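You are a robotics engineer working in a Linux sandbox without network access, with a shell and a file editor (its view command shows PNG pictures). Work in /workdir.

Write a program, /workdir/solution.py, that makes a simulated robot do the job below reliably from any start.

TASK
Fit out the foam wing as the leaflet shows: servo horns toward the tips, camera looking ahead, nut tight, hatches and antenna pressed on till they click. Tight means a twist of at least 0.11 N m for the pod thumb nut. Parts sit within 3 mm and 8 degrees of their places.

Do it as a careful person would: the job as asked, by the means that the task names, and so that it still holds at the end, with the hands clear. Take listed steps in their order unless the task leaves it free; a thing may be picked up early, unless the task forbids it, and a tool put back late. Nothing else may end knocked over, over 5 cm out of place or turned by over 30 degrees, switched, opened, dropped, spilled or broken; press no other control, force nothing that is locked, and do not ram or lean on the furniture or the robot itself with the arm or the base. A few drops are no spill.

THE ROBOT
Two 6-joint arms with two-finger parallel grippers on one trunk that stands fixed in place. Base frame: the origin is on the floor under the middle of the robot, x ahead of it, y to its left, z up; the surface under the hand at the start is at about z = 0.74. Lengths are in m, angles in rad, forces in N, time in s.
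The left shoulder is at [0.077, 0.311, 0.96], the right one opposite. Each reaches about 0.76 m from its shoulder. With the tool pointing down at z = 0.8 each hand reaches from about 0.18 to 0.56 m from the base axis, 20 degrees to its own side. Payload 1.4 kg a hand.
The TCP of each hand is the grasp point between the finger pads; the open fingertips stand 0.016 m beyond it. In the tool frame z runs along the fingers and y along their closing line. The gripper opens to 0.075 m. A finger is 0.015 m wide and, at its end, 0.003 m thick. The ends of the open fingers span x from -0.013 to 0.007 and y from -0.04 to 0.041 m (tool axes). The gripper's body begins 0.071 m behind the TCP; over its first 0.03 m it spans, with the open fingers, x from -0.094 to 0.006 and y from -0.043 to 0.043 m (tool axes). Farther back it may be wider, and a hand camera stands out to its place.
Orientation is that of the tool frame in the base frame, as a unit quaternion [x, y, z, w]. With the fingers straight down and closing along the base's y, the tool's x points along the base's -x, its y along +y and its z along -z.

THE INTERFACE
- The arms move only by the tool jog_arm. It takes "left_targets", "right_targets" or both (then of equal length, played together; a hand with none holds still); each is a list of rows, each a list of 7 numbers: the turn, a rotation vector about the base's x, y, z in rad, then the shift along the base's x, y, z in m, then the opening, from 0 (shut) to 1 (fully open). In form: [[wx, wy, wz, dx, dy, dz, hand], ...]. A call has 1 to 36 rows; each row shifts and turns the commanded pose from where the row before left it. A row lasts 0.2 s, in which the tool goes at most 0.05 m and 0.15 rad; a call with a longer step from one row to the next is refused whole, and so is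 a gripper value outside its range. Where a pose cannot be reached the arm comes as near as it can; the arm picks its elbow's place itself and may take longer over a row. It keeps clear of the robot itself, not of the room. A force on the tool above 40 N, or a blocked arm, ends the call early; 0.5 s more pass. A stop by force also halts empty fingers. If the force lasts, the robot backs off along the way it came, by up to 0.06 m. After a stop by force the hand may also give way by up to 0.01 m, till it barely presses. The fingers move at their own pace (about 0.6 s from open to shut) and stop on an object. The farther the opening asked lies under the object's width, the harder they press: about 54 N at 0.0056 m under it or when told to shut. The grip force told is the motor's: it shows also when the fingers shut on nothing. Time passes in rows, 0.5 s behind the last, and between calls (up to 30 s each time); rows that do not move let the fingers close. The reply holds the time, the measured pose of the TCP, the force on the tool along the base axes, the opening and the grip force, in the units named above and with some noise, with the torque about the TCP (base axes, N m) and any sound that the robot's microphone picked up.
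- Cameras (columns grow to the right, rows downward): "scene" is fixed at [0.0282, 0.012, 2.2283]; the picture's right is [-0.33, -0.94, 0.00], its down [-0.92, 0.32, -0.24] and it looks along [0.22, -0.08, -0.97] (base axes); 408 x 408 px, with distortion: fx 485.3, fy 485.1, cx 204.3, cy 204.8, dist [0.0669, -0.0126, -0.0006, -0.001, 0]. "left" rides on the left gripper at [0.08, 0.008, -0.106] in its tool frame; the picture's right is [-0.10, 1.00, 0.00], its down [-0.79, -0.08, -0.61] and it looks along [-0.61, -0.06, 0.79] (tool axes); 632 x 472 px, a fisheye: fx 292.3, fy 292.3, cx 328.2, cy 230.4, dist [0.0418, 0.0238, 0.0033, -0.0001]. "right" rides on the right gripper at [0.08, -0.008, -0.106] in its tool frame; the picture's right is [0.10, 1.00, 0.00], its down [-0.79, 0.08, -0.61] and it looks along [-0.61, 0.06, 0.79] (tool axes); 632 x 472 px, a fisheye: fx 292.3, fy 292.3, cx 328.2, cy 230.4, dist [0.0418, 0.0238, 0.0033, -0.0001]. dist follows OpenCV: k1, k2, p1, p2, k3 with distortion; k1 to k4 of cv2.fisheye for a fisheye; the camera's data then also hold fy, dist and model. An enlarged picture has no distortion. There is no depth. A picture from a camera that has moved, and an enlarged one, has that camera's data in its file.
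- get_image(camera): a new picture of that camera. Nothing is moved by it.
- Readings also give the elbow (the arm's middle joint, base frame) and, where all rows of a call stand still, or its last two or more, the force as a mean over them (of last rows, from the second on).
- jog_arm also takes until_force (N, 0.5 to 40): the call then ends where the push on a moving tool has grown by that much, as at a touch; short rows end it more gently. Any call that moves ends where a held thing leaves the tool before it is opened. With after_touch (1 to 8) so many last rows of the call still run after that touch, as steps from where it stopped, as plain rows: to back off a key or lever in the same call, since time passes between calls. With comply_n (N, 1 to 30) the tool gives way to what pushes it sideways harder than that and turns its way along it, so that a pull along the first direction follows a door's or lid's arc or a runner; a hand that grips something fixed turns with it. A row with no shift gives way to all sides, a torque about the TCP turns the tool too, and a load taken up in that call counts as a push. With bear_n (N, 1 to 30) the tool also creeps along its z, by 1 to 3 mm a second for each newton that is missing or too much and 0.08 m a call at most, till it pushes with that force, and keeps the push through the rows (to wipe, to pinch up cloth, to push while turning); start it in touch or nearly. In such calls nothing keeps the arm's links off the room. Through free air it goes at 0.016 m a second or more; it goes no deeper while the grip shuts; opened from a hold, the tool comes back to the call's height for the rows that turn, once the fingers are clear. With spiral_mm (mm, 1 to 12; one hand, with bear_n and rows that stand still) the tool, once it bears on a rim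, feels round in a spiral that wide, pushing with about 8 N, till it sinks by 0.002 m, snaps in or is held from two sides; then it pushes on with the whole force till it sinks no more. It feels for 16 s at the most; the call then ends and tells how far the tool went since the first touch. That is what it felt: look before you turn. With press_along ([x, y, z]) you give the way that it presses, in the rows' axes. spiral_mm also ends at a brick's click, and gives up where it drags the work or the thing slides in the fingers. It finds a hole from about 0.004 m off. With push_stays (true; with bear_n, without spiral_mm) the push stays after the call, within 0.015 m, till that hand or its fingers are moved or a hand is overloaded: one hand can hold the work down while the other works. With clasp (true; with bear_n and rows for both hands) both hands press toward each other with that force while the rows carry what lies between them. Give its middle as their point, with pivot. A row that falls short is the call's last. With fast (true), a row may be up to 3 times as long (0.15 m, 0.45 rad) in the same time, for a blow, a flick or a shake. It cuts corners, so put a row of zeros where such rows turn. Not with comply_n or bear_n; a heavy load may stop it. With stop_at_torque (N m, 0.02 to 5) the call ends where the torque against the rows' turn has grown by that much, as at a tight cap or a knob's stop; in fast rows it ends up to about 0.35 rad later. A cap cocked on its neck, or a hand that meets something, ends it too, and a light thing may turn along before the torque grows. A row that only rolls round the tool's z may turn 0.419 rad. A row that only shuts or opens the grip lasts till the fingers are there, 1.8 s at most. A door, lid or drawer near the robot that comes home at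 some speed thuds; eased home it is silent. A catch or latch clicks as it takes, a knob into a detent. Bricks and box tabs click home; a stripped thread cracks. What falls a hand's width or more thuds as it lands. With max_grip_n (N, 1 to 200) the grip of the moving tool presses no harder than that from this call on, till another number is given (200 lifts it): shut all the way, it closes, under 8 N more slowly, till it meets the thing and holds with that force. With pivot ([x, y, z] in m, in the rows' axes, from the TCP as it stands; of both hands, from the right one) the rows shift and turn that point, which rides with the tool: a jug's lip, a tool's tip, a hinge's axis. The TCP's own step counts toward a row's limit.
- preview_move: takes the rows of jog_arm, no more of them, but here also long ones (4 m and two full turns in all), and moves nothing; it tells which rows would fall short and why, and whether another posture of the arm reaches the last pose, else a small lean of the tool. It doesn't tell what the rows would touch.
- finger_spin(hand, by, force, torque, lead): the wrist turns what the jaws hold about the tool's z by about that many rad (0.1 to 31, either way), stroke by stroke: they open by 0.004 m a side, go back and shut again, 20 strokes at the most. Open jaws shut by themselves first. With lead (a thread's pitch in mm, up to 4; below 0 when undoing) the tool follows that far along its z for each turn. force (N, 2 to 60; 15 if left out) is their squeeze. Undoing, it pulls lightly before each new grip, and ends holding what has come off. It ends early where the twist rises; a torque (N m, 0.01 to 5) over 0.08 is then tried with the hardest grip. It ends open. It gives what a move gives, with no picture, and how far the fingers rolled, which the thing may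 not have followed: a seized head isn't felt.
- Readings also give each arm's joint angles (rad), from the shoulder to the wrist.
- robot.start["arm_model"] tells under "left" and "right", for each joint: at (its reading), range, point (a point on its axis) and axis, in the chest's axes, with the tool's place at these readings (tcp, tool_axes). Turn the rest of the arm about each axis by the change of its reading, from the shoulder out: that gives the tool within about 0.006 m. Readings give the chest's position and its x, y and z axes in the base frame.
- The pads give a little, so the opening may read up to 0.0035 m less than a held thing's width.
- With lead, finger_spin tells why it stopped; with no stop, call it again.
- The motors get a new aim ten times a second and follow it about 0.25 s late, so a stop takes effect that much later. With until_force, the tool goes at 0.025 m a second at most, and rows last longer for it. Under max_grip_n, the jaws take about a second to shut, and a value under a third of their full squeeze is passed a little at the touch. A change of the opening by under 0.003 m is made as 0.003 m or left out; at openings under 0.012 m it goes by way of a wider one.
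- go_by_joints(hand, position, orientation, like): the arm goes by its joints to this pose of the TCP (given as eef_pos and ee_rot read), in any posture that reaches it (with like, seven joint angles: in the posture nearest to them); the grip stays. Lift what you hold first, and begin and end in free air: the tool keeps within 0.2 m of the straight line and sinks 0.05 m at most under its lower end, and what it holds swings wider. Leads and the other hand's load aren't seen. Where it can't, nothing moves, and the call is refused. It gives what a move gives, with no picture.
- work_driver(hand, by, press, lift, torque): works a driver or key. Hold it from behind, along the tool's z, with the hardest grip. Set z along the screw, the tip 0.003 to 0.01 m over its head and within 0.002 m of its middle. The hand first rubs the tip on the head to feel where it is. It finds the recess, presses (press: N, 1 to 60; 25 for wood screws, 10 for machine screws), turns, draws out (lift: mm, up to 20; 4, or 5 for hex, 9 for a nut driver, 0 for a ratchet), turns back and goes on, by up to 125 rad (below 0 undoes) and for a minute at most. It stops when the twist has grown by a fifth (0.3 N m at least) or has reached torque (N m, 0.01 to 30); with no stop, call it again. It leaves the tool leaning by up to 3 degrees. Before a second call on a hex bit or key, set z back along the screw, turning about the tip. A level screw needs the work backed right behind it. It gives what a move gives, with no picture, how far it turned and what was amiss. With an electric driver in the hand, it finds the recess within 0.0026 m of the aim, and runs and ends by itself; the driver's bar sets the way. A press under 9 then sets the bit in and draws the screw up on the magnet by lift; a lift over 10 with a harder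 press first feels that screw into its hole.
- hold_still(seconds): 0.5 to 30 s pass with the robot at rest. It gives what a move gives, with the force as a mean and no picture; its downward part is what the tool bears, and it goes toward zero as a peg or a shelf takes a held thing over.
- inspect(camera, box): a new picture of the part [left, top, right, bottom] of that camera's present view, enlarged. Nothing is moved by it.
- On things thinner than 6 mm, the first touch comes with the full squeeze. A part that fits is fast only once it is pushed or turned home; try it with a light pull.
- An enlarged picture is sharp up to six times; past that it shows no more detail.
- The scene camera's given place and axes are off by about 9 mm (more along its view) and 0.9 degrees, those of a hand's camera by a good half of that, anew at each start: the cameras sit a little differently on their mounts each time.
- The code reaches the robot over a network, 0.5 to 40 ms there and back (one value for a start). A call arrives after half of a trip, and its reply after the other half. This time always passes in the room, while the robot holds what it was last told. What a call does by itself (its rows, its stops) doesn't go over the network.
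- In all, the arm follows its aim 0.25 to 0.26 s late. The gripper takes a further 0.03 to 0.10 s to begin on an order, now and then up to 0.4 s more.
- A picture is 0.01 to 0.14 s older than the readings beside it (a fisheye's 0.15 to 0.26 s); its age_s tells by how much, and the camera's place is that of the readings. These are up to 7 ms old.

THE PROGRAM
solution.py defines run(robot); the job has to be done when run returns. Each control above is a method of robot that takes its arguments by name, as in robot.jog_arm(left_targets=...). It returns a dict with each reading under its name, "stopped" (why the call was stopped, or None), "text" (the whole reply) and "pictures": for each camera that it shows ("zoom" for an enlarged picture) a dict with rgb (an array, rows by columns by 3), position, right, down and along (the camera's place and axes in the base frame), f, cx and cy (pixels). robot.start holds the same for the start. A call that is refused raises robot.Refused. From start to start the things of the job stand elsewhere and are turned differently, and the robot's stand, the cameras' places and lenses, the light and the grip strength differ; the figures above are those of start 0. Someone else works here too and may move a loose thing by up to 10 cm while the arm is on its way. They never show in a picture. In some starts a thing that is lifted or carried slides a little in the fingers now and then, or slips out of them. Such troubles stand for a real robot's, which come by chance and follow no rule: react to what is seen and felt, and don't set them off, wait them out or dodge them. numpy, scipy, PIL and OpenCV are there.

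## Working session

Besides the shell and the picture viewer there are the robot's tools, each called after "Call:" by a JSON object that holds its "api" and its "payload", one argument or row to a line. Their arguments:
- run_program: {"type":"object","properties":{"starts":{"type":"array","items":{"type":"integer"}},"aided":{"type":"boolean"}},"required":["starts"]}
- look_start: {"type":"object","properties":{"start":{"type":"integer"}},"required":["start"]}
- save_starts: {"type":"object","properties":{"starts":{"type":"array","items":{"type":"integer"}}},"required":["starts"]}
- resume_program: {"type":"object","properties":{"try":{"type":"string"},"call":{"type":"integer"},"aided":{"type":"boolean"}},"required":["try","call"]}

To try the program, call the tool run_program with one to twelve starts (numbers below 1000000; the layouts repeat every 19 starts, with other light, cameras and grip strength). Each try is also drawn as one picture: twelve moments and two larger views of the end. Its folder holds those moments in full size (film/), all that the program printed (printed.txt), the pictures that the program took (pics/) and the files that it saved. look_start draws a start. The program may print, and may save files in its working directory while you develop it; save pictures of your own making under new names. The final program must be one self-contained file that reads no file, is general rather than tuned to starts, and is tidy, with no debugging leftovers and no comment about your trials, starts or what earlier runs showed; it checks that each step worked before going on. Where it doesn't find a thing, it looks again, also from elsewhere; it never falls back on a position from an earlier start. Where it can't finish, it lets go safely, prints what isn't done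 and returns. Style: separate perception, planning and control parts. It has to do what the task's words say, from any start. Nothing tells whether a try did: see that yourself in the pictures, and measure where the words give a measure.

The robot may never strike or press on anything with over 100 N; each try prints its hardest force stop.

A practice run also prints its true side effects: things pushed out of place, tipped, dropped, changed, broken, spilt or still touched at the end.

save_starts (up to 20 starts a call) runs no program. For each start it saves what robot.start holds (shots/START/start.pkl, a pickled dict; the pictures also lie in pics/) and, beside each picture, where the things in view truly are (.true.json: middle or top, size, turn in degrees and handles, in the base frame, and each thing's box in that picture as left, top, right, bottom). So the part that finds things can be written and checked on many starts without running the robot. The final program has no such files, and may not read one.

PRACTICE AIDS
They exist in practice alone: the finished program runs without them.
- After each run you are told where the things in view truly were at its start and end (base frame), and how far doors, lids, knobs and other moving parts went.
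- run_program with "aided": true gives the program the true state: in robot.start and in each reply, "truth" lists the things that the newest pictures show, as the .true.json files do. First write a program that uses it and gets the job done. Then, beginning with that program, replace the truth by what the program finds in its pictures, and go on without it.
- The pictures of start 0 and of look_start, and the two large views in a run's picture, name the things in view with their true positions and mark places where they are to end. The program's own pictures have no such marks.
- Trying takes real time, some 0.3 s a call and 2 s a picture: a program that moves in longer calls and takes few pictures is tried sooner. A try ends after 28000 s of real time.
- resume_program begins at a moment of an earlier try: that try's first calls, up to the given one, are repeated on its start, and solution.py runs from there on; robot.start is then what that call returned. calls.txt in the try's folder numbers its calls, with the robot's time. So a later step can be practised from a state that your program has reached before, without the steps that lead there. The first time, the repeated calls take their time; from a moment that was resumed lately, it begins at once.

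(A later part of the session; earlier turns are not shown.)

```bash
cd /workdir; sed -n 300,560p src/i_plan.py
```

```text
            tool = leaned(hold.frame[:3, 3], self.scene.wing, step) @ hold.tool
            return min(self.calibration.margin(hold.hand, tool), 0.1)

        return max(corner * np.array([(1, 1), (-1, -1), (1, -1), (-1, 1)]), key=margin)

    def widest(self, part, hold):
        """How wide the fingers can open to leave a part."""
        sweep, kinematics = raised(hold.tool, RAISES, way_out(hold.tool)), self.calibration.kinematics[hold.hand]
        openings = np.minimum(hold.opening + np.array([18, 10, 4, 0]), FULL_OPENING)
        rooms = [self.obstacles(part).room_for_arm(kinematics, sweep, opening, 4).min() for opening in openings]
        return next(opening for opening, room in zip(openings, rooms) if room > min(2.5, rooms[-1] - 0.3))

    def free_sockets(self):
        return [seat for seat in SEATS if seat.kind == "fin" and self.scene.occupant(seat) is None]

    def socket_for(self, part, width):
        """A free socket in which a fin, which does not stand by itself, can be left as it is now held; or None."""
        costs = [(self.leaving(part, width, self.scene.wing @ seat.frame, self.obstacles(), seat)[0], seat)
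                 for seat in self.free_sockets() if part.name == "fin"]
        return min((pair for pair in costs if pair[0] < 7), key=lambda pair: pair[0], default=(0, None))[1]

    def put_aside(self, part, width):
        """A hold with which a part, as it is now held, can be set down somewhere; or None."""
        obstacles = self.obstacles()
        stops = self.table_stops(part, obstacles, 3) + ([] if part.taken_from is None else [(part.taken_from, 0.6)])
        for spot, angle in itertools.product(self.free_spots(part, obstacles, 3), range(0, 360, 45)):
            frame = turn(Z, angle * DEG) @ DOWNWARD @ part.frame        # on a corner, to fall over as it will
            lowest = min(apply(frame, part.kind.shape.corners)[:, 2].min(), -TIP)
            stops.append((shift(*(spot - apply(frame, part.kind.centre))[:2], spot[2] - lowest) @ frame, 3))
        choices = [self.leaving(part, width, frame, obstacles) + (extra,) for frame, extra in stops]
        return min(choices, key=lambda choice: choice[0] + 3 * choice[2], default=(0, None))[1]

    def table_stops(self, part, obstacles, count):
        """Poses in which a part can be set down, each with a cost."""
        kind = part.kind
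        stops = [(kind.resting(down, angle * DEG, *spot), 0 if down[2] < -0.99 else 0.5, spot[2])
                 for spot in self.free_spots(part, obstacles, count) for down in kind.rests[part.name == "fin":]
                 for angle in np.arange(0, 360 / (kind.turns if abs(down[2]) > 0.99 else 1), 22.5)]
        return [(frame, cost) for frame, cost, floor in stops
                if obstacles.room(apply(frame, kind.shape.skin) * (1, 1, 0) + (floor + 6) * Z, 0, 5) > 4.9]

    def free_spots(self, part, obstacles, count):
        """Free places between the trays where both arms reach well, and places in the trays.  What
        could roll off the table is kept in a tray."""
        corners = np.vstack([apply(frame, TRAY.corners) for _, frame in self.scene.trays()])
        hull = ConvexHull(corners[:, :2]).equations
        spots = table_grid(TABLE + 0.0, 15).reshape(-1, 3)
        spots = spots[(spots[:, :2] @ hull[:, :2].T + hull[:, 2]).max(1) < 8]
        bases = [kinematics.base for kinematics in self.calibration.kinematics.values()]
        reach = np.max([np.linalg.norm(spots - base, axis=1) for base in bases], 0)
        areas = [] if part.kind.topples else [(spots[np.argsort(reach + 3 * np.maximum(270 - spots[:, 0], 0))], count)]
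        for _, frame in self.scene.trays():
            spots = apply(frame, np.array(list(itertools.product(range(-105, 106, 15), range(-45, 46, 15), [TRAY_FLOOR]))))
            reach = np.min([np.linalg.norm(spots - base, axis=1) for base in bases], 0)
            areas.append((spots[np.argsort(np.abs(reach - 420) + 0.5 * np.abs(spots[:, 1] - frame[1, 3]))], 3 if part.kind.topples else 1))
        radius = min(np.linalg.norm((part.kind.shape.corners - part.kind.spot)[:, :2], axis=1).max(), 30) + 12
        rings, chosen = np.vstack([circle(0, 0, 5.5, share * radius, 16) for share in (0.3, 0.65, 1)]), []
        for spots, count in areas:
            limit = len(chosen) + count
            for spot in spots[obstacles.room(spots[:, None] + rings, 0, 5) > 4.9]:
                if len(chosen) < limit and all(np.linalg.norm(spot - other) > 55 for other in chosen):
                    chosen.append(spot)
        return chosen

    def by_way_of_stop(self, part, seat, sources, targets, limit):
        """A carry to a stop from which further carries lead to the seat.  A fin, which does not stand
        by itself, can stop in the other fin's socket."""
        obstacles = self.obstacles(part)
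        stops = [(frame, extra + 3 * (part.name == "fin"), None) for frame, extra in self.table_stops(part, obstacles, 6)]
        stops += [(self.scene.wing @ other.frame, 0, other) for other in self.free_sockets() if part.name == "fin" and other is not seat]
        least = [[np.array([site.least(number) if bound < 6 else np.inf for number, bound in enumerate(site.bound)])
                  for site in ends] for ends in (sources, targets)]
        sites = [self.sites(part, frame, obstacles, False, socket) for frame, _, socket in stops]
        if not sites:
            return Carry()
        reach, extras = np.array([[site.bound for site in pair] for pair in sites]), np.array([stop[1] for stop in stops])
        into, onward = ((reach + ends).min((1, 2)) for ends in least)
        further = np.full(len(stops), np.inf)       # the least cost from a stop by way of more stops
        for _ in range(2):
            via = (reach + (extras + np.minimum(onward, further))[:, None, None]).min(0) + 2 * self.DETOUR
            further = (reach + via + [family.costs[0] for family in sources[0].families]).min((1, 2))
        bounds, best = into + extras + np.minimum(onward, further), Carry(limit)
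        for number in np.argsort(bounds)[:60]:
            if bounds[number] + 0.4 >= best.cost:
                break
            first = cheapest(map(best_carry, sources, sites[number]))
            if first.take:
                again, limit = self.sites(part, stops[number][0], obstacles, True), best.cost - first.cost
                rest = cheapest(best_carry(*ends, limit) for ends in zip(again, targets)).cost
                if further[number] < onward[number]:
                    rest = min(rest, *(site.least_with(costs, limit) for site, costs in zip(again, via)))
                first.cost += extras[number] + rest
                best = cheapest([best, first])
        return Carry(best.cost + self.DETOUR, best.take, best.leave, best.seat) if best.take else Carry()

    def pose_costs(self, hand, tools, opening, lift, others=()):
        """The costs of some poses of a tool that is to be free from `lift` over them."""
        kinematics = self.calibration.kinematics[hand]
        margin = self.calibration.margin(hand, raised(tools, RAISES[[0, -1]])).min(-1)
        room = self.obstacles().room_for_arm(kinematics, shift(0, 0, lift) @ tools, opening, 7)
        distance = Obstacles(others).room_for_arm(kinematics, shift(0, 0, 30) @ tools, opening, 40)
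        costs = 40 * np.maximum(0.3 - margin, 0) ** 2 + (7 - room) / 3 + (40 - distance) / 15
        return np.where((margin > LEAST_MARGIN) & (room > 2) & (distance > 12), costs, np.inf)

    def pointing(self, hand, point, turns):
        """Poses of a tool, for a list of (lean, roll) in degrees, whose shut fingertips lie on a point."""
        place = shift(*point) @ self.facing(hand, point)
        return np.array([place @ turn(Y, -lean * DEG) @ turn(Z, roll * DEG) @ TIP_DOWN for lean, roll in turns])

    def touch(self, point):
        """A hand and a pose of its tool, as upright as can be, whose shut fingertips lie on a point."""
        turns, choices = list(itertools.product((0, 10, 20, 30, 45), range(-90, 91, 30))), []
        costs = np.array([(tilt / 15) ** 2 + abs(roll) / 150 for tilt, roll in turns])
        for hand in HANDS:
            tools = self.pointing(hand, point, turns)
            choices += zip(costs + self.pose_costs(hand, tools, 0, 9), tools, itertools.repeat(hand))
        cost, tool, hand = min(choices, key=lambda choice: choice[0])
        return (hand, tool) if cost < np.inf else (None, None)

    def nudge(self, part):
        """A hand, a pose of its tool with shut fingertips on a part that cannot be taken where it lies,
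        and the shift by which it draws the part to a better place; or None."""
        frame, obstacles = self.scene.where(part), self.obstacles(part)
        skin, shifts = apply(frame, part.kind.shape.skin), []
        for angle, length in itertools.product(np.arange(12) * 30 * DEG, (20, 50, 90, 140)):
            way = length * np.array([math.cos(angle), math.sin(angle), 0])
            rooms = obstacles.room(skin + 3 * Z + np.linspace(0, 1, 8)[:, None, None] * way, 0, 2)
            if rooms[1:].min() >= min(rooms[0], 1):
                sites = self.sites(part, shift(*way) @ frame, obstacles, True)
                shifts.append((min(site.least_with(np.zeros(len(site.families)), 6) for site in sites) + length / 150, way))
        tops = skin[:, :2] * 0.7 + 0.3 * apply(frame, part.kind.centre)[:2]
        depths = [part.kind.shape.entries(apply(inv(frame), (*top, TABLE + 150)), -frame[2:3, :3]).min() for top in tops]
        tops = np.c_[tops, TABLE + 150 - np.array(depths)][np.isfinite(depths)]
        turns, best = list(itertools.product(range(0, 61, 10), range(-105, 106, 15))), (np.inf, None)
        for cost, way in sorted(shifts, key=lambda pair: pair[0])[:4]:
            point = tops[(tops @ (unit(way) - Z)).argmax()]
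            for hand in HANDS:
                tools = self.pointing(hand, point, turns)
                costs = sum(self.pose_costs(hand, shift(*share * way) @ tools, 0, 7) for share in (0, 0.5, 1))
                costs += np.array([tilt / 30 for tilt, _ in turns]) + 3 * cost
                best = min(best, (costs.min(), (hand, tools[costs.argmin()], way)), key=lambda pair: pair[0])
        return best[1]

    def facing(self, hand, point):
        """The turn that takes x to the direction from an arm's base to a point."""
        return turn(Z, math.atan2(*(point - self.calibration.kinematics[hand].base)[1::-1]))

    def rolls(self, hand, tool, way, opening, others):
        """The poses of a tool rolled round the stud, as far as it can go one way; 1 is the way that tightens."""
        axis, kinematics = self.scene.wing @ shift(STUD_X, 0, 0), self.calibration.kinematics[hand]
        tools = np.array([axis @ turn(Z, -way * angle) @ inv(axis) @ tool for angle in np.arange(45) * ROLL_STEP])
        obstacles = self.obstacles(*[part for part in self.scene.parts if part.name == "nut"])
        room = obstacles.room_for_arm(kinematics, shift(0, 0, 4) @ tools, opening, 4)
        distance = Obstacles(others).room_for_arm(kinematics, shift(0, 0, 15) @ tools, opening, 12)
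        free = (self.calibration.margin(hand, tools) > 0.16) & (room > 2) & (distance >= min(distance[0] - 1, 10))
        return tools[:max(np.argmin(np.r_[free, False]), 1)]

    def stroke(self, hand, height, others=()):
        """The poses through which a hand turns the nut, which stands at a height over its seat, in one go."""
        point = apply(self.scene.wing @ NUT_SEAT.frame, (0, 0, max(height, 0.8) + 4.5))
        tools = self.pointing(hand, point, [(15, 0), (24, 0), (33, 0)])
        strokes = [np.array([*self.rolls(hand, tool, -1, 20, others)[:0:-1], *self.rolls(hand, tool, 1, 20, others)]) for tool in tools]
        return max(strokes, key=lambda stroke: min(len(stroke), 30))

    def steadying(self, hand, others):
        """A pose in which a hand holds the wing by a fin's socket, as clear of some shapes as can be; or None."""
        ways = list(itertools.product((54, 79, 104), range(-45, 46, 15), (0, np.pi)))
        tools = [self.scene.wing @ shift(x, SIDE[hand] * 202, 16) @ turn(Y, lean * DEG) @ turn(Z, flip) @ TIP_DOWN for x, lean, flip in ways]
        costs = self.pose_costs(hand, np.array(tools), SOCKET_OPENING, 2, others)
        costs += [(lean / 45) ** 2 + abs(x - 79) / 50 for x, lean, _ in ways]
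        return tools[costs.argmin()] if costs.min() < np.inf else None

    def wing_goal(self):
        """Where the wing is to be slid so that all its seats are in reach; None if they are."""
        wing, base = self.scene.wing, self.calibration.kinematics["right"].base
        farthest = np.clip(base[0] + math.sqrt(max(490 ** 2 - (wing[1, 3] - base[1]) ** 2, 0)) - STUD_X, 345, 400)
        if 312 < wing[0, 3] < farthest and abs(heading(wing)) < 14 * DEG:
            return None
        middle = np.mean([frame[1, 3] for _, frame in self.scene.trays()]) if len(self.scene.trays()) == 2 else wing[1, 3]
        return shift(np.clip(wing[0, 3], 332, max(farthest - 25, 332)), np.clip(wing[1, 3], middle - 12, middle + 12), TABLE)

    def tray_goal(self, name):
        """Where a tray is to be slid so that its parts are clear of the robot's shelf; None if they are."""
        frame = self.calibration.place(name)
        middles = [apply(part.frame, part.kind.centre) for part in self.scene.parts if part.bearer == name]
        nearest = min((apply(frame, middle)[0] for middle in middles if np.all(np.abs(middle[:2]) < TRAY.high[:2])), default=np.inf)
        return frame @ shift(38, 0, 0) if nearest < 208 else None

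    def sliding(self, name, goal):
        """How a hand takes the wing by its fuselage, or a tray by its rim, and slides it to a pose."""
        start = self.calibration.place(name)
        if name == "wing":
            places = [shift(x, 0, 13) for x in ((-93, 88) if goal[0, 3] < start[0, 3] else (88, -93))]
            costs, width, leans = (0, 2.0), FUSELAGE_WIDTH, range(-45, 46, 15)
        else:
            places = [shift(x, y, TRAY_FLOOR + 1.4) for x in range(-120, 121, 30) for y in (-91.5, 91.5)]
            costs, width, leans = [abs(place[0, 3] - 60) / 150 for place in places], 3.0, [0]
        families = [Grasps((place @ turn(Y, lean * DEG) @ turn(Z, flip) @ TIP_DOWN)[None], np.array([cost]), width)
                    for place, cost in zip(places, costs) for lean in leans for flip in (0, np.pi)]
        before = self.obstacles()
        with self.calibration.supposing(name, goal):
            after = self.obstacles()
        return cheapest(best_carry(*[Site(self, hand, None, families, frame, obstacles, True)
                                     for frame, obstacles in ((start, before), (goal, after))]) for hand in HANDS).take

    def route(self, hand, start, goal, opening, others):
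        """Poses that lead a hand and its load from start to goal clear of everything, or None."""
        kinematics, part = self.calibration.kinematics[hand], self.scene.load(hand)
        obstacles, load = self.obstacles().plus(others), part and (part.kind.shape, part.frame)
        ends = kinematics.angles(np.array([start, goal]))
        choices = [ends[:0]]
        for level in (TABLE + 110, TABLE + 160, TABLE + 220):
            lifted = np.array([shift(0, 0, max(level - end[2, 3], 0)) @ end for end in (start, goal)])
            choices.append(np.clip(kinematics.angles(lifted), *(kinematics.limits + (0.08, -0.08)).T))
        hub = kinematics.angles(shift(*kinematics.base + (340, 0, 0)) @ DOWNWARD)
        hubs = np.where([True, False, False, False, False, True], ends, hub)
        choices += [np.array([choices[2][0], *hubs, choices[2][1]]), hubs]
        best = (-np.inf, None)
        for vias in choices:
            corners = np.vstack([ends[0], vias, ends[1]])
            angles = np.vstack([corners[:1]] + [np.linspace(a, b, math.ceil(np.abs(b - a).max() / 0.05) + 1)[1:]
                                                for a, b in zip(corners, corners[1:])])
            tools = kinematics.tool(angles)
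            room = obstacles.room_for_arm(kinematics, tools, opening, CRUISE_ROOM, load)
            along = np.r_[0, np.cumsum(np.linalg.norm(np.diff(tools[:, :3, 3], axis=0), axis=1))]
            needed = np.minimum(min(room[0], 0.6 * room[0]) + 0.15 * along, 0.6 * room[-1] + 0.15 * (along[-1] - along))
            spare = (room - np.minimum(needed, CRUISE_ROOM - 1)).min()
            if spare >= 0:
                return np.array([*tools[1:-1], goal])
            if room.min() >= min(room[0], room[-1], 6) and spare > best[0]:
                best = spare, np.array([*tools[1:-1], goal])
        return best[1]

    def viewpoint(self, hand, target, distance, others, used=(), ways=DOWN):
        """A pose from which the hand's camera sees a point, about along one of the given directions and
        unlike the views used so far."""
        kinematics, mount = self.calibration.kinematics[hand], self.calibration.mounts[hand]
        bearing = math.atan2(*(target - kinematics.base)[1::-1])
        tools, costs = [], []
        for swing, pitch, slant in itertools.product(np.arange(-125, 126, 25), (-80, -60, -40, -20, 0, 15), (20, 40)):
            rotation = (turn(Z, bearing + swing * DEG) @ turn(Y, pitch * DEG) @ DOWNWARD)[:3, :3]
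            sight = rotation @ (-math.sin(slant * DEG), 0, math.cos(slant * DEG))
            tools.append(pose(target - distance * sight - rotation @ mount[:3, 3], rotation))
            alike = max((math.exp(-(np.linalg.norm(sight - other) / 0.45) ** 2) for other in used), default=0)
            costs.append(4 * (1 - max(sight @ way for way in ways)) + abs(swing) / 250 + abs(pitch) / 100 + 3 * alike)
        tools, part = np.array(tools), self.scene.load(hand)
        room = self.obstacles().plus(others).room_for_arm(kinematics, tools, FULL_OPENING, CRUISE_ROOM,
                                                          part and (part.kind.shape, part.frame))
        costs = np.where((self.calibration.margin(hand, tools) > 0.1) & (room >= CRUISE_ROOM), costs, np.inf)
        return (costs.min(), tools[costs.argmin()]) if np.isfinite(costs.min()) else (np.inf, None)

    def hemmed_in(self, hand, tool, opening):
        part = self.scene.load(hand)
        load = part and (part.kind.shape, part.frame)
        return self.obstacles().room_for_arm(self.calibration.kinematics[hand], tool, opening, 12, load) < 12

    def parking(self, hand):
        """Where a hand waits, out of the other's way."""
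        return shift(*self.calibration.kinematics[hand].base) @ turn(Z, SIDE[hand] * 45 * DEG) @ shift(290, 0, 0) @ DOWNWARD
```

```bash
cd /workdir; cat src/c_catalogue.py
```

```text
# ======================================================================================
# Catalogue: the wing, the trays, the fingers and the parts
# ======================================================================================
# The wing's frame has x toward the tail, y to the robot's left and z up from the table.
# A part's frame lies under its middle, with the axes that it has when it is fitted.

TABLE = 740.0
TRAY_FLOOR, RIM = 4.0, 10.0
DECK = 27.0             # top of the fuselage
FUSELAGE_WIDTH = 63.6
STUD_X = 108.0
TIP = 16.0              # the fingertips lie this far beyond the TCP
FULL_OPENING = 75.0


def wing_top(x, y):
    """Height of the wing panel's upper surface."""
    span = np.abs(y)
    leading, trailing = -101.42 + 0.5775 * span, 95.9 + 0.1912 * span
    s = np.clip((x - leading) / (trailing - leading), 1e-4, 1.05)
    section = 0.2969 * s ** 0.5 - 0.126 * s - 0.3516 * s ** 2 + 0.2843 * s ** 3 - 0.1015 * s ** 4
    return 2.8 + 10 * (25.16 - 0.0629 * span) * section


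def draped(corners, pieces, closed=False):
    """A line between the corners, laid on the wing panel."""
    corners = np.array(corners + corners[:1] if closed else corners, float)
    steps = np.arange((len(corners) - 1) * pieces + (not closed)) / pieces
    x, y = (np.interp(steps, np.arange(len(corners)), column) for column in corners.T)
    return np.c_[x, y, wing_top(x, y)]


def leading_edge(y):
    return -102.17 + 0.5882 * y


def hinge_line(y):
    return 57.43 + 0.2664 * y


def trailing_edge(y):
    return 94.94 + 0.1913 * y


def make_wing():
    def panel_pocket(x, y, a, b):
        return Marking(draped([(x - a, y - b), (x + a, y - b), (x + a, y + b), (x - a, y + b)], 3, True), "hollow")

    markings = [Marking(rectangle(x - a, x + a, -b, b, DECK), "hollow") for x, a, b in
                ((-123.2, 9.5, 10.5), (-61.1, 35.4, 17.4), (-7, 7.5, 14.5), (46.9, 13.4, 18.4), (75.1, 8, 18.5))]
    markings += [Marking([(23, -27, DECK), (23, 27, DECK)], "hollow", False),
                 Marking([(17, 27, DECK), (17, -27, DECK)], "hollow", False),
                 panel_pocket(-11, -72, 14.5, 14.5), panel_pocket(-11, 72, 12.5, 12.5)]
    half = [panel_pocket(63, 122, 12, 12.5),
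            Marking(draped([(23, 36), (23, 110.5), (17, 110.5), (17, 36)], 4), "hollow", False),
            Marking(draped([(leading_edge(160) + 12, 160), (hinge_line(160) - 2, 160)], 8), "orange", False),
            Marking(draped([(hinge_line(186) - 2, 186), (leading_edge(186) + 12, 186)], 8), "orange", False),
            Marking(draped([(hinge_line(194), 194), (hinge_line(52), 52), (trailing_edge(52) - 2, 52)], 6),
                    "orange", False),
            Marking([(trailing_edge(y), y, 3.4) for y in (54, 219)], "orange", False),
            Marking(draped([(trailing_edge(220) - 1, 220), (hinge_line(220) + 1, 220)], 2), "orange", False),
            Marking(rectangle(48.6, 110, 199.3, 204.7, 21.8), "hollow", slack=0.3)]
    markings += half + [Marking(mirrored(m.points), m.colour, m.closed, slack=m.slack) for m in half]
    side = [(-137, 11.6, 0), (-102.9, 27.8, 0), (100.1, 27.8, 0), (141, 17, 0)]
    solids = [Solid([np.vstack([side, mirrored(side)]) + z * Z for z in (4, DECK - 4)], "foam", 4, creases=False)]
    for sign in (1, -1):
        solids.append(Solid([[(leading_edge(y) + 8.27 + a, sign * y, 3.8 + b) for a, b in ((0, 0), (6, 1), (6, -0.5))]
                             for y in (36, 218)], "foam", 7.07, creases=False))
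    solids += [box(44.2, 114.2, y - 6.1, y + 6.1, 0, 21.8, "black", 1.2, creases=False) for y in (202, -202)]
    solids += [lathe([(2, DECK), (2, DECK + 3.4), (1, DECK + 4.9)], "black", x, y, 10, creases=False)
               for x in (-98.5, 4.5, 32.5, 85.5) for y in (-21.4, 21.4)]

    def unreliable(place, way, solid):
        return (((solid == 0) & (np.abs(place[:, 0]) < 98))
                | ((solid == 1) | (solid == 2)) & ((np.abs(place[:, 2] - 3.8) > 1e-6) | (np.abs(way[:, 1]) < 0.5))
                | ((solid == 3) | (solid == 4)) & (place[:, 2] < 19)
                | (solid > 4) & (place[:, 2] < DECK + 0.01))

    return Shape(solids, markings, 2.5).without(unreliable)


def make_wing_body():
    """The wing as a plain obstacle, without its pockets."""
    solids = list(WING.solids[:1] + WING.solids[3:]) + [
        lathe([(2.3, DECK), (2.3, 37)], "foam", STUD_X, sides=6), lathe([(2, DECK), (2, 33.3)], "foam", 125, sides=6)]
    for sign in (1, -1):
        rings = []
        for y in (0, 220):
            x = leading_edge(y) + np.array([0.005, 0.04, 0.12, 0.21, 0.3, 0.42, 0.6, 0.8, 1]) * (197 - 0.397 * y)
            rings.append([(x[0], sign * y, 0), *np.c_[x, np.full(9, sign * y), wing_top(x, y)], (x[-1], sign * y, 0)])
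        solids.append(Solid(rings, "foam"))
    return Shape(solids, spacing=50)


def make_wing_marks():
    """For two colours that parts have, the places where the wing shows them too."""
    orange, black = [], [box(14, 26, -114, 114, 10, DECK, "black")]
    for sign in (1, -1):
        elevon = [(hinge_line(y) - 3, sign * y) for y in (49, 223)] + [(trailing_edge(y) + 3, sign * y) for y in (223, 49)]
        orange += [Solid([np.c_[elevon, [z] * 4] for z in (0, 13)], "orange"),
                   box(leading_edge(157), trailing_edge(189), sign * 173 - 16, sign * 173 + 16, 0, 19, "orange")]
        black.append(box(42, 116, sign * 202 - 8, sign * 202 + 8, 0, 23, "black"))
    return {"orange": Shape(orange, spacing=50), "black": Shape(black, spacing=50)}


# Per section of a finger: z, its back edge's x, and the y of its inner and outer faces from the pad.
FINGER_SECTIONS = [(16, -3.6, 0, 1.5), (14.5, -6.3, 0, 2.7), (5, -14.9, 0, 4.4), (-5, -22.8, 0, 6.1),
                   (-14, -31.5, 0.75, 8), (-30, -48.4, 2.3, 15), (-45, -69.9, 4.9, 21.1), (-57, -87.9, 5.7, 25.3),
                   (-66, -90, 5.7, 25.3)]


@functools.lru_cache(maxsize=64)
def fingers(opening):
    """Both fingers in the tool's frame, with the rail that they run on."""
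    solids = []
    for sign in (1, -1):
        rings = [rectangle(back, 4 if z == TIP else 5.6, sign * (opening / 2 + inner), sign * (opening / 2 + outer), z)
                 for z, back, inner, outer in FINGER_SECTIONS]
        solids += [Solid(pair, "black", creases=False) for pair in zip(rings, rings[1:])]
    solids.append(box(-94, 7, -60, 60, -101, -64, "black", outline=False))
    return Shape(solids, spacing=2.0).without(
        lambda place, way, _: (np.abs(way[:, 2]) < 1e-3) & (place[:, 2] < TIP) | (place[:, 2] < -45))


def decal(x0, x1, y0, y1, z, colour):
    return box(x0, x1, y0, y1, z - 0.5, z + 0.05, colour, outline=False)


def make_servo():
    horn = Solid([rectangle(-3.4, 3.4, -7.3, -4.8, 13), rectangle(-1.9, 1.9, -7.3, -4.8, 25)], "white", outline=False)
    return Shape([block(23, 24, 0, 12.1, "blue", 1.1), decal(-7, 7, 0, 9.1, 12.1, "yellow"),
                  lathe([(4, 12), (4, 13.3)], "white", 0, -6, 10, outline=False), horn],
                 [Marking(rectangle(-7.1, 7.1, 0, 9.15, 12.1), "yellow")])


def make_transmitter():
    ribs = [box(-12, 12, y - 0.75, y + 0.75, 10, 12.5, "purple", outline=False) for y in (-11.5, -8.3, 8.3, 11.5)]
    return Shape([block(28, 28, 0, 10, "purple", 1), lathe([(5.3, 10), (5.3, 14)], "gold", sides=6, outline=False),
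                  lathe([(3, 14), (3, 20.6), (2.15, 22)], "gold", sides=14)] + ribs)


def make_camera():
    lens = shift(-4.7, 0, 16.3) @ turn(Y, -75.6 * DEG)
    return Shape([block(18, 20, 0, 8.2, "teal", 0.8), box(-4.7, 9, -9.45, 9.45, 8.2, 24.9, "black", 1),
                  box(-3.8, 8.7, 9.5, 11.5, 9.4, 22, "teal", 0.8), box(-3.8, 8.7, -11.5, -9.5, 9.4, 22, "teal", 0.8),
                  lathe([(6.7, -1), (6.7, 6.8)], "black", sides=16, creases=False).moved(lens),
                  lathe([(8, 6.8), (8, 11.6)], "black", sides=16, creases=False).moved(lens)])


def make_pod():
    """The origin lies in the hole for the stud."""
    shaft = shift(0, 0, 18.8) @ turn(Y, 90 * DEG)
    return Shape([Solid([octagon(-10.9, 35.8, 15, 2.6, z) for z in (0, 3.5)], "crimson"),
                  box(28.3, 33, -10.9, 10.9, 2.5, 29.8, "crimson", 1),
                  lathe([(9.4, 34), (9.4, 45.4)], "gold").moved(shaft),
                  box(47.5, 52, -50, 50, 15, 22.6, "black", outline=False)],
                 [Marking(circle(x, 0, 3.5, 2.45, 10)[::-1], "crimson") for x in (0, 17)])


def make_nut():
    return Shape([lathe([(8.85, 3), (8.85, 12)], "teal"), lathe([(6.5, 0), (6.5, 3)], "teal", sides=14, creases=False),
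                  lathe([(2.2, 11), (2.2, 12.05)], "black", sides=8, outline=False)],
                 [Marking(circle(0, 0, 12, 2.25, 10), "hollow")], 1.2)


def make_fin():
    """The origin lies under the middle of the root."""
    outline = [(-29.8, 0), (29.8, 0), (29.8, 21), (44.2, 78), (16.8, 78), (-29.8, 20.8)]
    stripe = [(2.1, 2, 60), (8.7, 2, 68.1), (41.7, 2, 68.1), (39.6, 2, 60)]
    return Shape([Solid([[(x, y, z) for x, z in outline] for y in (-2, 2)], "orange"),
                  Solid([[(x, y, z) for x, _, z in stripe] for y in (-2.05, 2.05)], "black", outline=False)],
                 [Marking(stripe, "black", facing=Y), Marking(mirrored(stripe), "black", facing=-Y)], 2.0)


def make_hatch(length, height, colour):
    rings = [octagon(inset - length / 2, length / 2 - inset, 27 - inset, 2.3, z)
             for inset, z in ((0, 0), (0, height - 4.9), (5, height))]
    return Shape([Solid(rings, colour)], spacing=2.0)


def make_antenna():
    return Shape([lathe([(6, 0), (6, 9.8)], "gold", sides=16), lathe([(5.7, 9.8), (5.7, 18), (4.3, 19.8)], "black", sides=16),
                  lathe([(2.5, 19.8), (2.5, 26.6)], "black", sides=12, creases=False),
                  lathe([(3, 26.6), (8.8, 30.7), (8.8, 42.5), (7, 45)], "white", sides=16)])


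def make_tray():
    """The floor and the four walls, with the edges of the rim and of the label."""
    def rim(inset):
        corner = [(150 - inset, 84.2), (147.4 - 0.7 * inset, 90.4 - 0.7 * inset), (141.2, 93 - inset)]
        side = [(x, y, RIM) for x, y in corner] + [(-x, y, RIM) for x, y in corner[::-1]]
        return np.vstack([side, mirrored(side)])

    walls = [box(-150, 150, y, y + 3, 0, RIM, "tray", outline=False) for y in (-93, 90)]
    walls += [box(x, x + 3, -93, 93, 0, RIM, "tray", outline=False) for x in (-150, 147)]
    return Shape(walls + [block(300, 186, 0, TRAY_FLOOR, "tray", outline=False)],
                 [Marking(rim(0), "tray", slack=0.2), Marking(rim(2.9), "hollow", slack=0.2),
                  Marking(rectangle(-141.8, -132.5, -48.2, 48.2, TRAY_FLOOR), "white")], 4.0)


def make_tray_body(holders):
    return Shape(TRAY.solids + [box(x - a, x + a, y - b, y + b, 0, top, "tray") for x, y, a, b, top in holders], spacing=50)


def make_leaflet():
    """The origin lies in the middle of the card's foot, with x toward its back."""
    return Shape([Solid([[(0, y, 0), (150, y, 0), (150, y, 275), (125, y, 275)] for y in (-225, 225)], "white")], spacing=50)


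@dataclass
class Grip:
    """Two opposite faces to hold a part by, given by the box between them."""
    axis: int               # the fingers close along this axis of the part
    low: tuple
    high: tuple


class Kind:
    """A kind of part.  It is the same after a turn of 360 / `turns` degrees about z, and also upside
    down if it is reversible.  `lettering` gives the half sizes of the print on its top.  A thin part
    shows only its edge to the camera of the hand that holds it.  One that topples stands on a narrow
    foot.  `knobs` are the points to press it on."""

    def __init__(self, shape, colour, turns, grips, lettering=None, reversible=False, thin=False, topples=False, tray="left", knobs=None):
        self.shape, self.colour, self.turns, self.grips = shape, colour, turns, grips
        self.lettering, self.thin, self.topples, self.tray = lettering, thin, topples, tray
        self.slender = thin or topples      # it takes a view from the side to tell how it is held
        self.knobs = np.array(knobs or [(0, 0, shape.high[2])], float)
        self.symmetries = [turn(Z, 2 * np.pi * step / turns) for step in range(turns)]
        if reversible:
            self.symmetries += [shift(0, 0, shape.high[2]) @ turn(Y, np.pi) @ other for other in self.symmetries]
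        square = abs(2 * shape.high[0] - shape.high[2]) < 2
        self.lookalikes = [shift(*shape.middle) @ turn(Y, angle * DEG) @ shift(*-shape.middle)
                           for angle in range(0, 360 if lettering else 1, 90 if square else 180)]
        coloured = np.vstack([solid.corners for solid in shape.solids if solid.colour == colour])
        self.spot, self.spot_size = (coloured.min(0) + coloured.max(0)) / 2, np.sort(np.ptp(coloured, axis=0) + 2)
        self.rodlike = self.spot_size[2] > 5 * self.spot_size[1]
        hull = ConvexHull(shape.corners).equations
        volumes = [np.prod(np.ptp(solid.corners, axis=0) + 2 * solid.radius) for solid in shape.solids]
        self.centre = np.average([solid.corners.mean(0) for solid in shape.solids], 0, volumes)
        heights = -(hull @ np.r_[self.centre, 1])
        self.rests = [-Z]       # the directions of the part that can point down
        for down in (X, -X, Y, -Y, Z):
            for _ in range(8):
                face = (heights / np.maximum(hull[:, :3] @ down, 1e-9)).argmin()
                down = hull[face, :3]
            if heights[face] < 3 * heights.min() and all(
                    symmetry[:3, :3] @ down @ rest < 0.9 for rest in self.rests for symmetry in self.symmetries):
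                self.rests.append(down)

    def resting(self, down, angle, x, y, floor):
        """The pose with `down` pointing down, turned by an angle, and with its coloured spot above (x, y)."""
        axis = np.cross(down, -Z)
        frame = turn(Z, angle) @ turn(unit(axis) if axis @ axis > 1e-9 else Y, math.acos(np.clip(-down[2], -1, 1)))
        spot = apply(frame, self.spot)
        return shift(x - spot[0], y - spot[1], floor - apply(frame, self.shape.corners)[:, 2].min()) @ frame


def box_grips(length, width, height, inset):
    """The pairs of faces of a block, with edges rounded by `inset`, that fit between the fingers."""
    low, high = np.array([-length / 2, -width / 2, 0]), np.array([length / 2, width / 2, height])
    return [Grip(axis, low + inset * (1 - way), high - inset * (1 - way)) for axis, way in enumerate(np.eye(3))
            if (high - low)[axis] < FULL_OPENING - 9]


def plain_kind(length, width, height, colour, radius, lettering):
    return Kind(Shape([block(length, width, 0, height, colour, radius)]), colour, 2,
                box_grips(length, width, height, radius), lettering)


WING = make_wing()
WING_BODY = make_wing_body()
WING_MARKS = make_wing_marks()
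TRAY = make_tray()
TRAY_LABEL = Shape([box(-143, -131, -50, 50, 0, TRAY_FLOOR, "white")], spacing=50)
LEAFLET = make_leaflet()
SHELF = Shape([box(-200, 160, -425, 425, 795, 859, "black"), box(-200, 62, -425, 425, 859, 1060, "black")]
              + [box(0, 128, y - 60, y + 60, 859, 1022, "black") for y in (-300, 300)], spacing=1000)     # the robot's trunk
KINDS = {
    "spar": Kind(Shape([block(5, 220, 0, 12, "black", 0.8)], spacing=2.5), "black", 2,
                 [Grip(0, (-2.5, -90, 0.8), (2.5, 90, 11.2)), Grip(2, (-1.7, -10, 0), (1.7, 10, 12))],
                 reversible=True, thin=True, tray="right"),
    "servo": Kind(make_servo(), "blue", 1, box_grips(23, 24, 12.1, 1), knobs=[(0, 6, 12.1)]),
    "battery": plain_kind(70, 34, 24, "yellow", 2.5, (22, 3.5)),
    "autopilot": plain_kind(26, 36, 16, "green", 0.9, (4.5, 11)),
    "receiver": plain_kind(14, 28, 15, "white", 0.8, (3, 5)),
    "motor driver": plain_kind(15, 36, 15, "red", 3.1, (2, 11)),
    "transmitter": Kind(make_transmitter(), "purple", 4, box_grips(28, 28, 10, 1), knobs=[(x, 0, 10) for x in (-10.5, 10.5)]),
    "satellite": Kind(Shape([block(24, 24, 0, 13, "black", 1), block(18.1, 18.1, 12, 17, "tan", 0.4)]), "black", 4,
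                      box_grips(24, 24, 13, 1)),
    "pod": Kind(make_pod(), "crimson", 1, [Grip(1, (29, -10.9, 9), (32.5, 10.9, 29))],
                knobs=[(7, y, 3.5) for y in (-10, 10)]),
    "nut": Kind(make_nut(), "teal", 24, [Grip(1, (-1, -8.85, 3), (1, 8.85, 12)), Grip(2, (-5, -5, 0), (5, 5, 12))], tray="right"),
    "tail hatch": Kind(make_hatch(64, 16, "black"), "black", 2, [Grip(1, (-29, -27, 0), (29, 27, 11))], tray="right"),
    "nose hatch": Kind(make_hatch(114, 19, "orange"), "orange", 2, [Grip(1, (-54, -27, 0), (54, 27, 14))], tray="right"),
    "antenna": Kind(make_antenna(), "gold", 24, [Grip(1, (-1, -8.8, 31), (1, 8.8, 42.5)), Grip(2, (-4, -4, 0), (4, 4, 45))],
                    topples=True, tray="right"),
    "camera": Kind(make_camera(), "teal", 1, [Grip(1, (-3, -11.5, 10), (8, 11.5, 21.2))], knobs=[(2, 0, 24.9)]),
    "fin": Kind(make_fin(), "orange", 1, [Grip(1, (18, -2, 46), (36, 2, 77)), Grip(0, (-29.8, -2, 0), (29.8, 2, 21))],
                thin=True, knobs=[(21, 0, 78)]),
}


@dataclass
class Tray:
    name: str
    body: Shape
    holders: list       # the kinds of part that it has holders for, each with its pose in the tray


TRAYS = {
    "left": Tray("gear tray", make_tray_body([(19.7, -61.9, 23, 5, 16), (101.7, -61.9, 23, 5, 16), (81.9, 20.1, 2, 2, 12)]),
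                 [("fin", shift(19.7, -61.9, TRAY_FLOOR)), ("fin", shift(101.7, -61.9, TRAY_FLOOR)),
                  ("pod", shift(81.9, 20.1, TRAY_FLOOR))]),
    "right": Tray("hatch tray", make_tray_body([(-82, 67.9, 10, 5.5, 12), (98, 67.9, 10, 5.5, 12), (35, -59, 2.5, 2.5, 12)]),
                  [("spar", shift(8, 67.9, TRAY_FLOOR) @ turn(Z, np.pi / 2))]),
}


@dataclass(eq=False)
class Seat:
    """A part's place in the wing.  Coming down, the part first touches at the height `rim` over its
    place; it may be let go anywhere below the height `caught`.  `rise` tells how much higher a
    pocket's rim is on its +x and its +y side than opposite.  `leans` limits, in degrees, how far the
    tool may lean toward its camera's side."""
    name: str
    kind: str
    frame: np.ndarray
    rim: float
    caught: float
    fit: str
    rise: tuple = (0, 0)
    leans: tuple = (-90, 90)

    @property
    def clicks(self):
        return self.fit in ("clips", "post")


def deck_pocket(name, kind, x, floor):
    return Seat(name, kind, shift(x, 0, floor), DECK - floor, min(DECK - floor - 0.5, 9), "pocket")


def panel_pocket(name, kind, x, y, floor, angle=0.0):
    half = KINDS[kind].shape.high[:2]
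    rims = np.array([[wing_top(*(x, y) + side * half * way) for side in (1, -1)] for way in np.eye(2)]) - floor
    return Seat(name, kind, shift(x, y, floor) @ turn(Z, angle), rims.mean(), rims.min() - 0.5, "pocket", rims[:, 0] - rims[:, 1])


SEATS = [
    Seat("spar", "spar", shift(20, 0, 10), DECK - 10, 13.5, "slot"),
    panel_pocket("left servo", "servo", 63, 122, 6, np.pi),
    panel_pocket("right servo", "servo", 63, -122, 6),
    deck_pocket("battery", "battery", -61.1, 12),
    deck_pocket("autopilot", "autopilot", 46.9, 19),
    deck_pocket("radio receiver", "receiver", -7, 19),
    deck_pocket("motor driver", "motor driver", 75.1, 19),
    panel_pocket("video transmitter", "transmitter", -11, -72, 13),
    panel_pocket("satellite receiver", "satellite", -11, 72, 13),
    Seat("motor pod", "pod", shift(STUD_X, 0, DECK), 10, 3, "stud"),
    Seat("thumb nut", "nut", shift(STUD_X, 0, DECK + 3.5), 6.5, 4, "thread", leans=(10, 35)),
    Seat("tail hatch", "tail hatch", shift(59, 0, DECK), 5, 3.5, "clips"),
    Seat("nose hatch", "nose hatch", shift(-47, 0, DECK), 5, 3.5, "clips"),
    Seat("antenna", "antenna", shift(-11, -72, 27), 8, 5, "post", leans=(-8, 8)),
    deck_pocket("camera", "camera", -123.2, 19),
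    Seat("right fin", "fin", shift(79.2, -202, 3.3), 18.5, 13.5, "slot"),
    Seat("left fin", "fin", shift(79.2, 202, 3.3), 18.5, 13.5, "slot"),
]
NUT_SEAT = next(seat for seat in SEATS if seat.fit == "thread")
```

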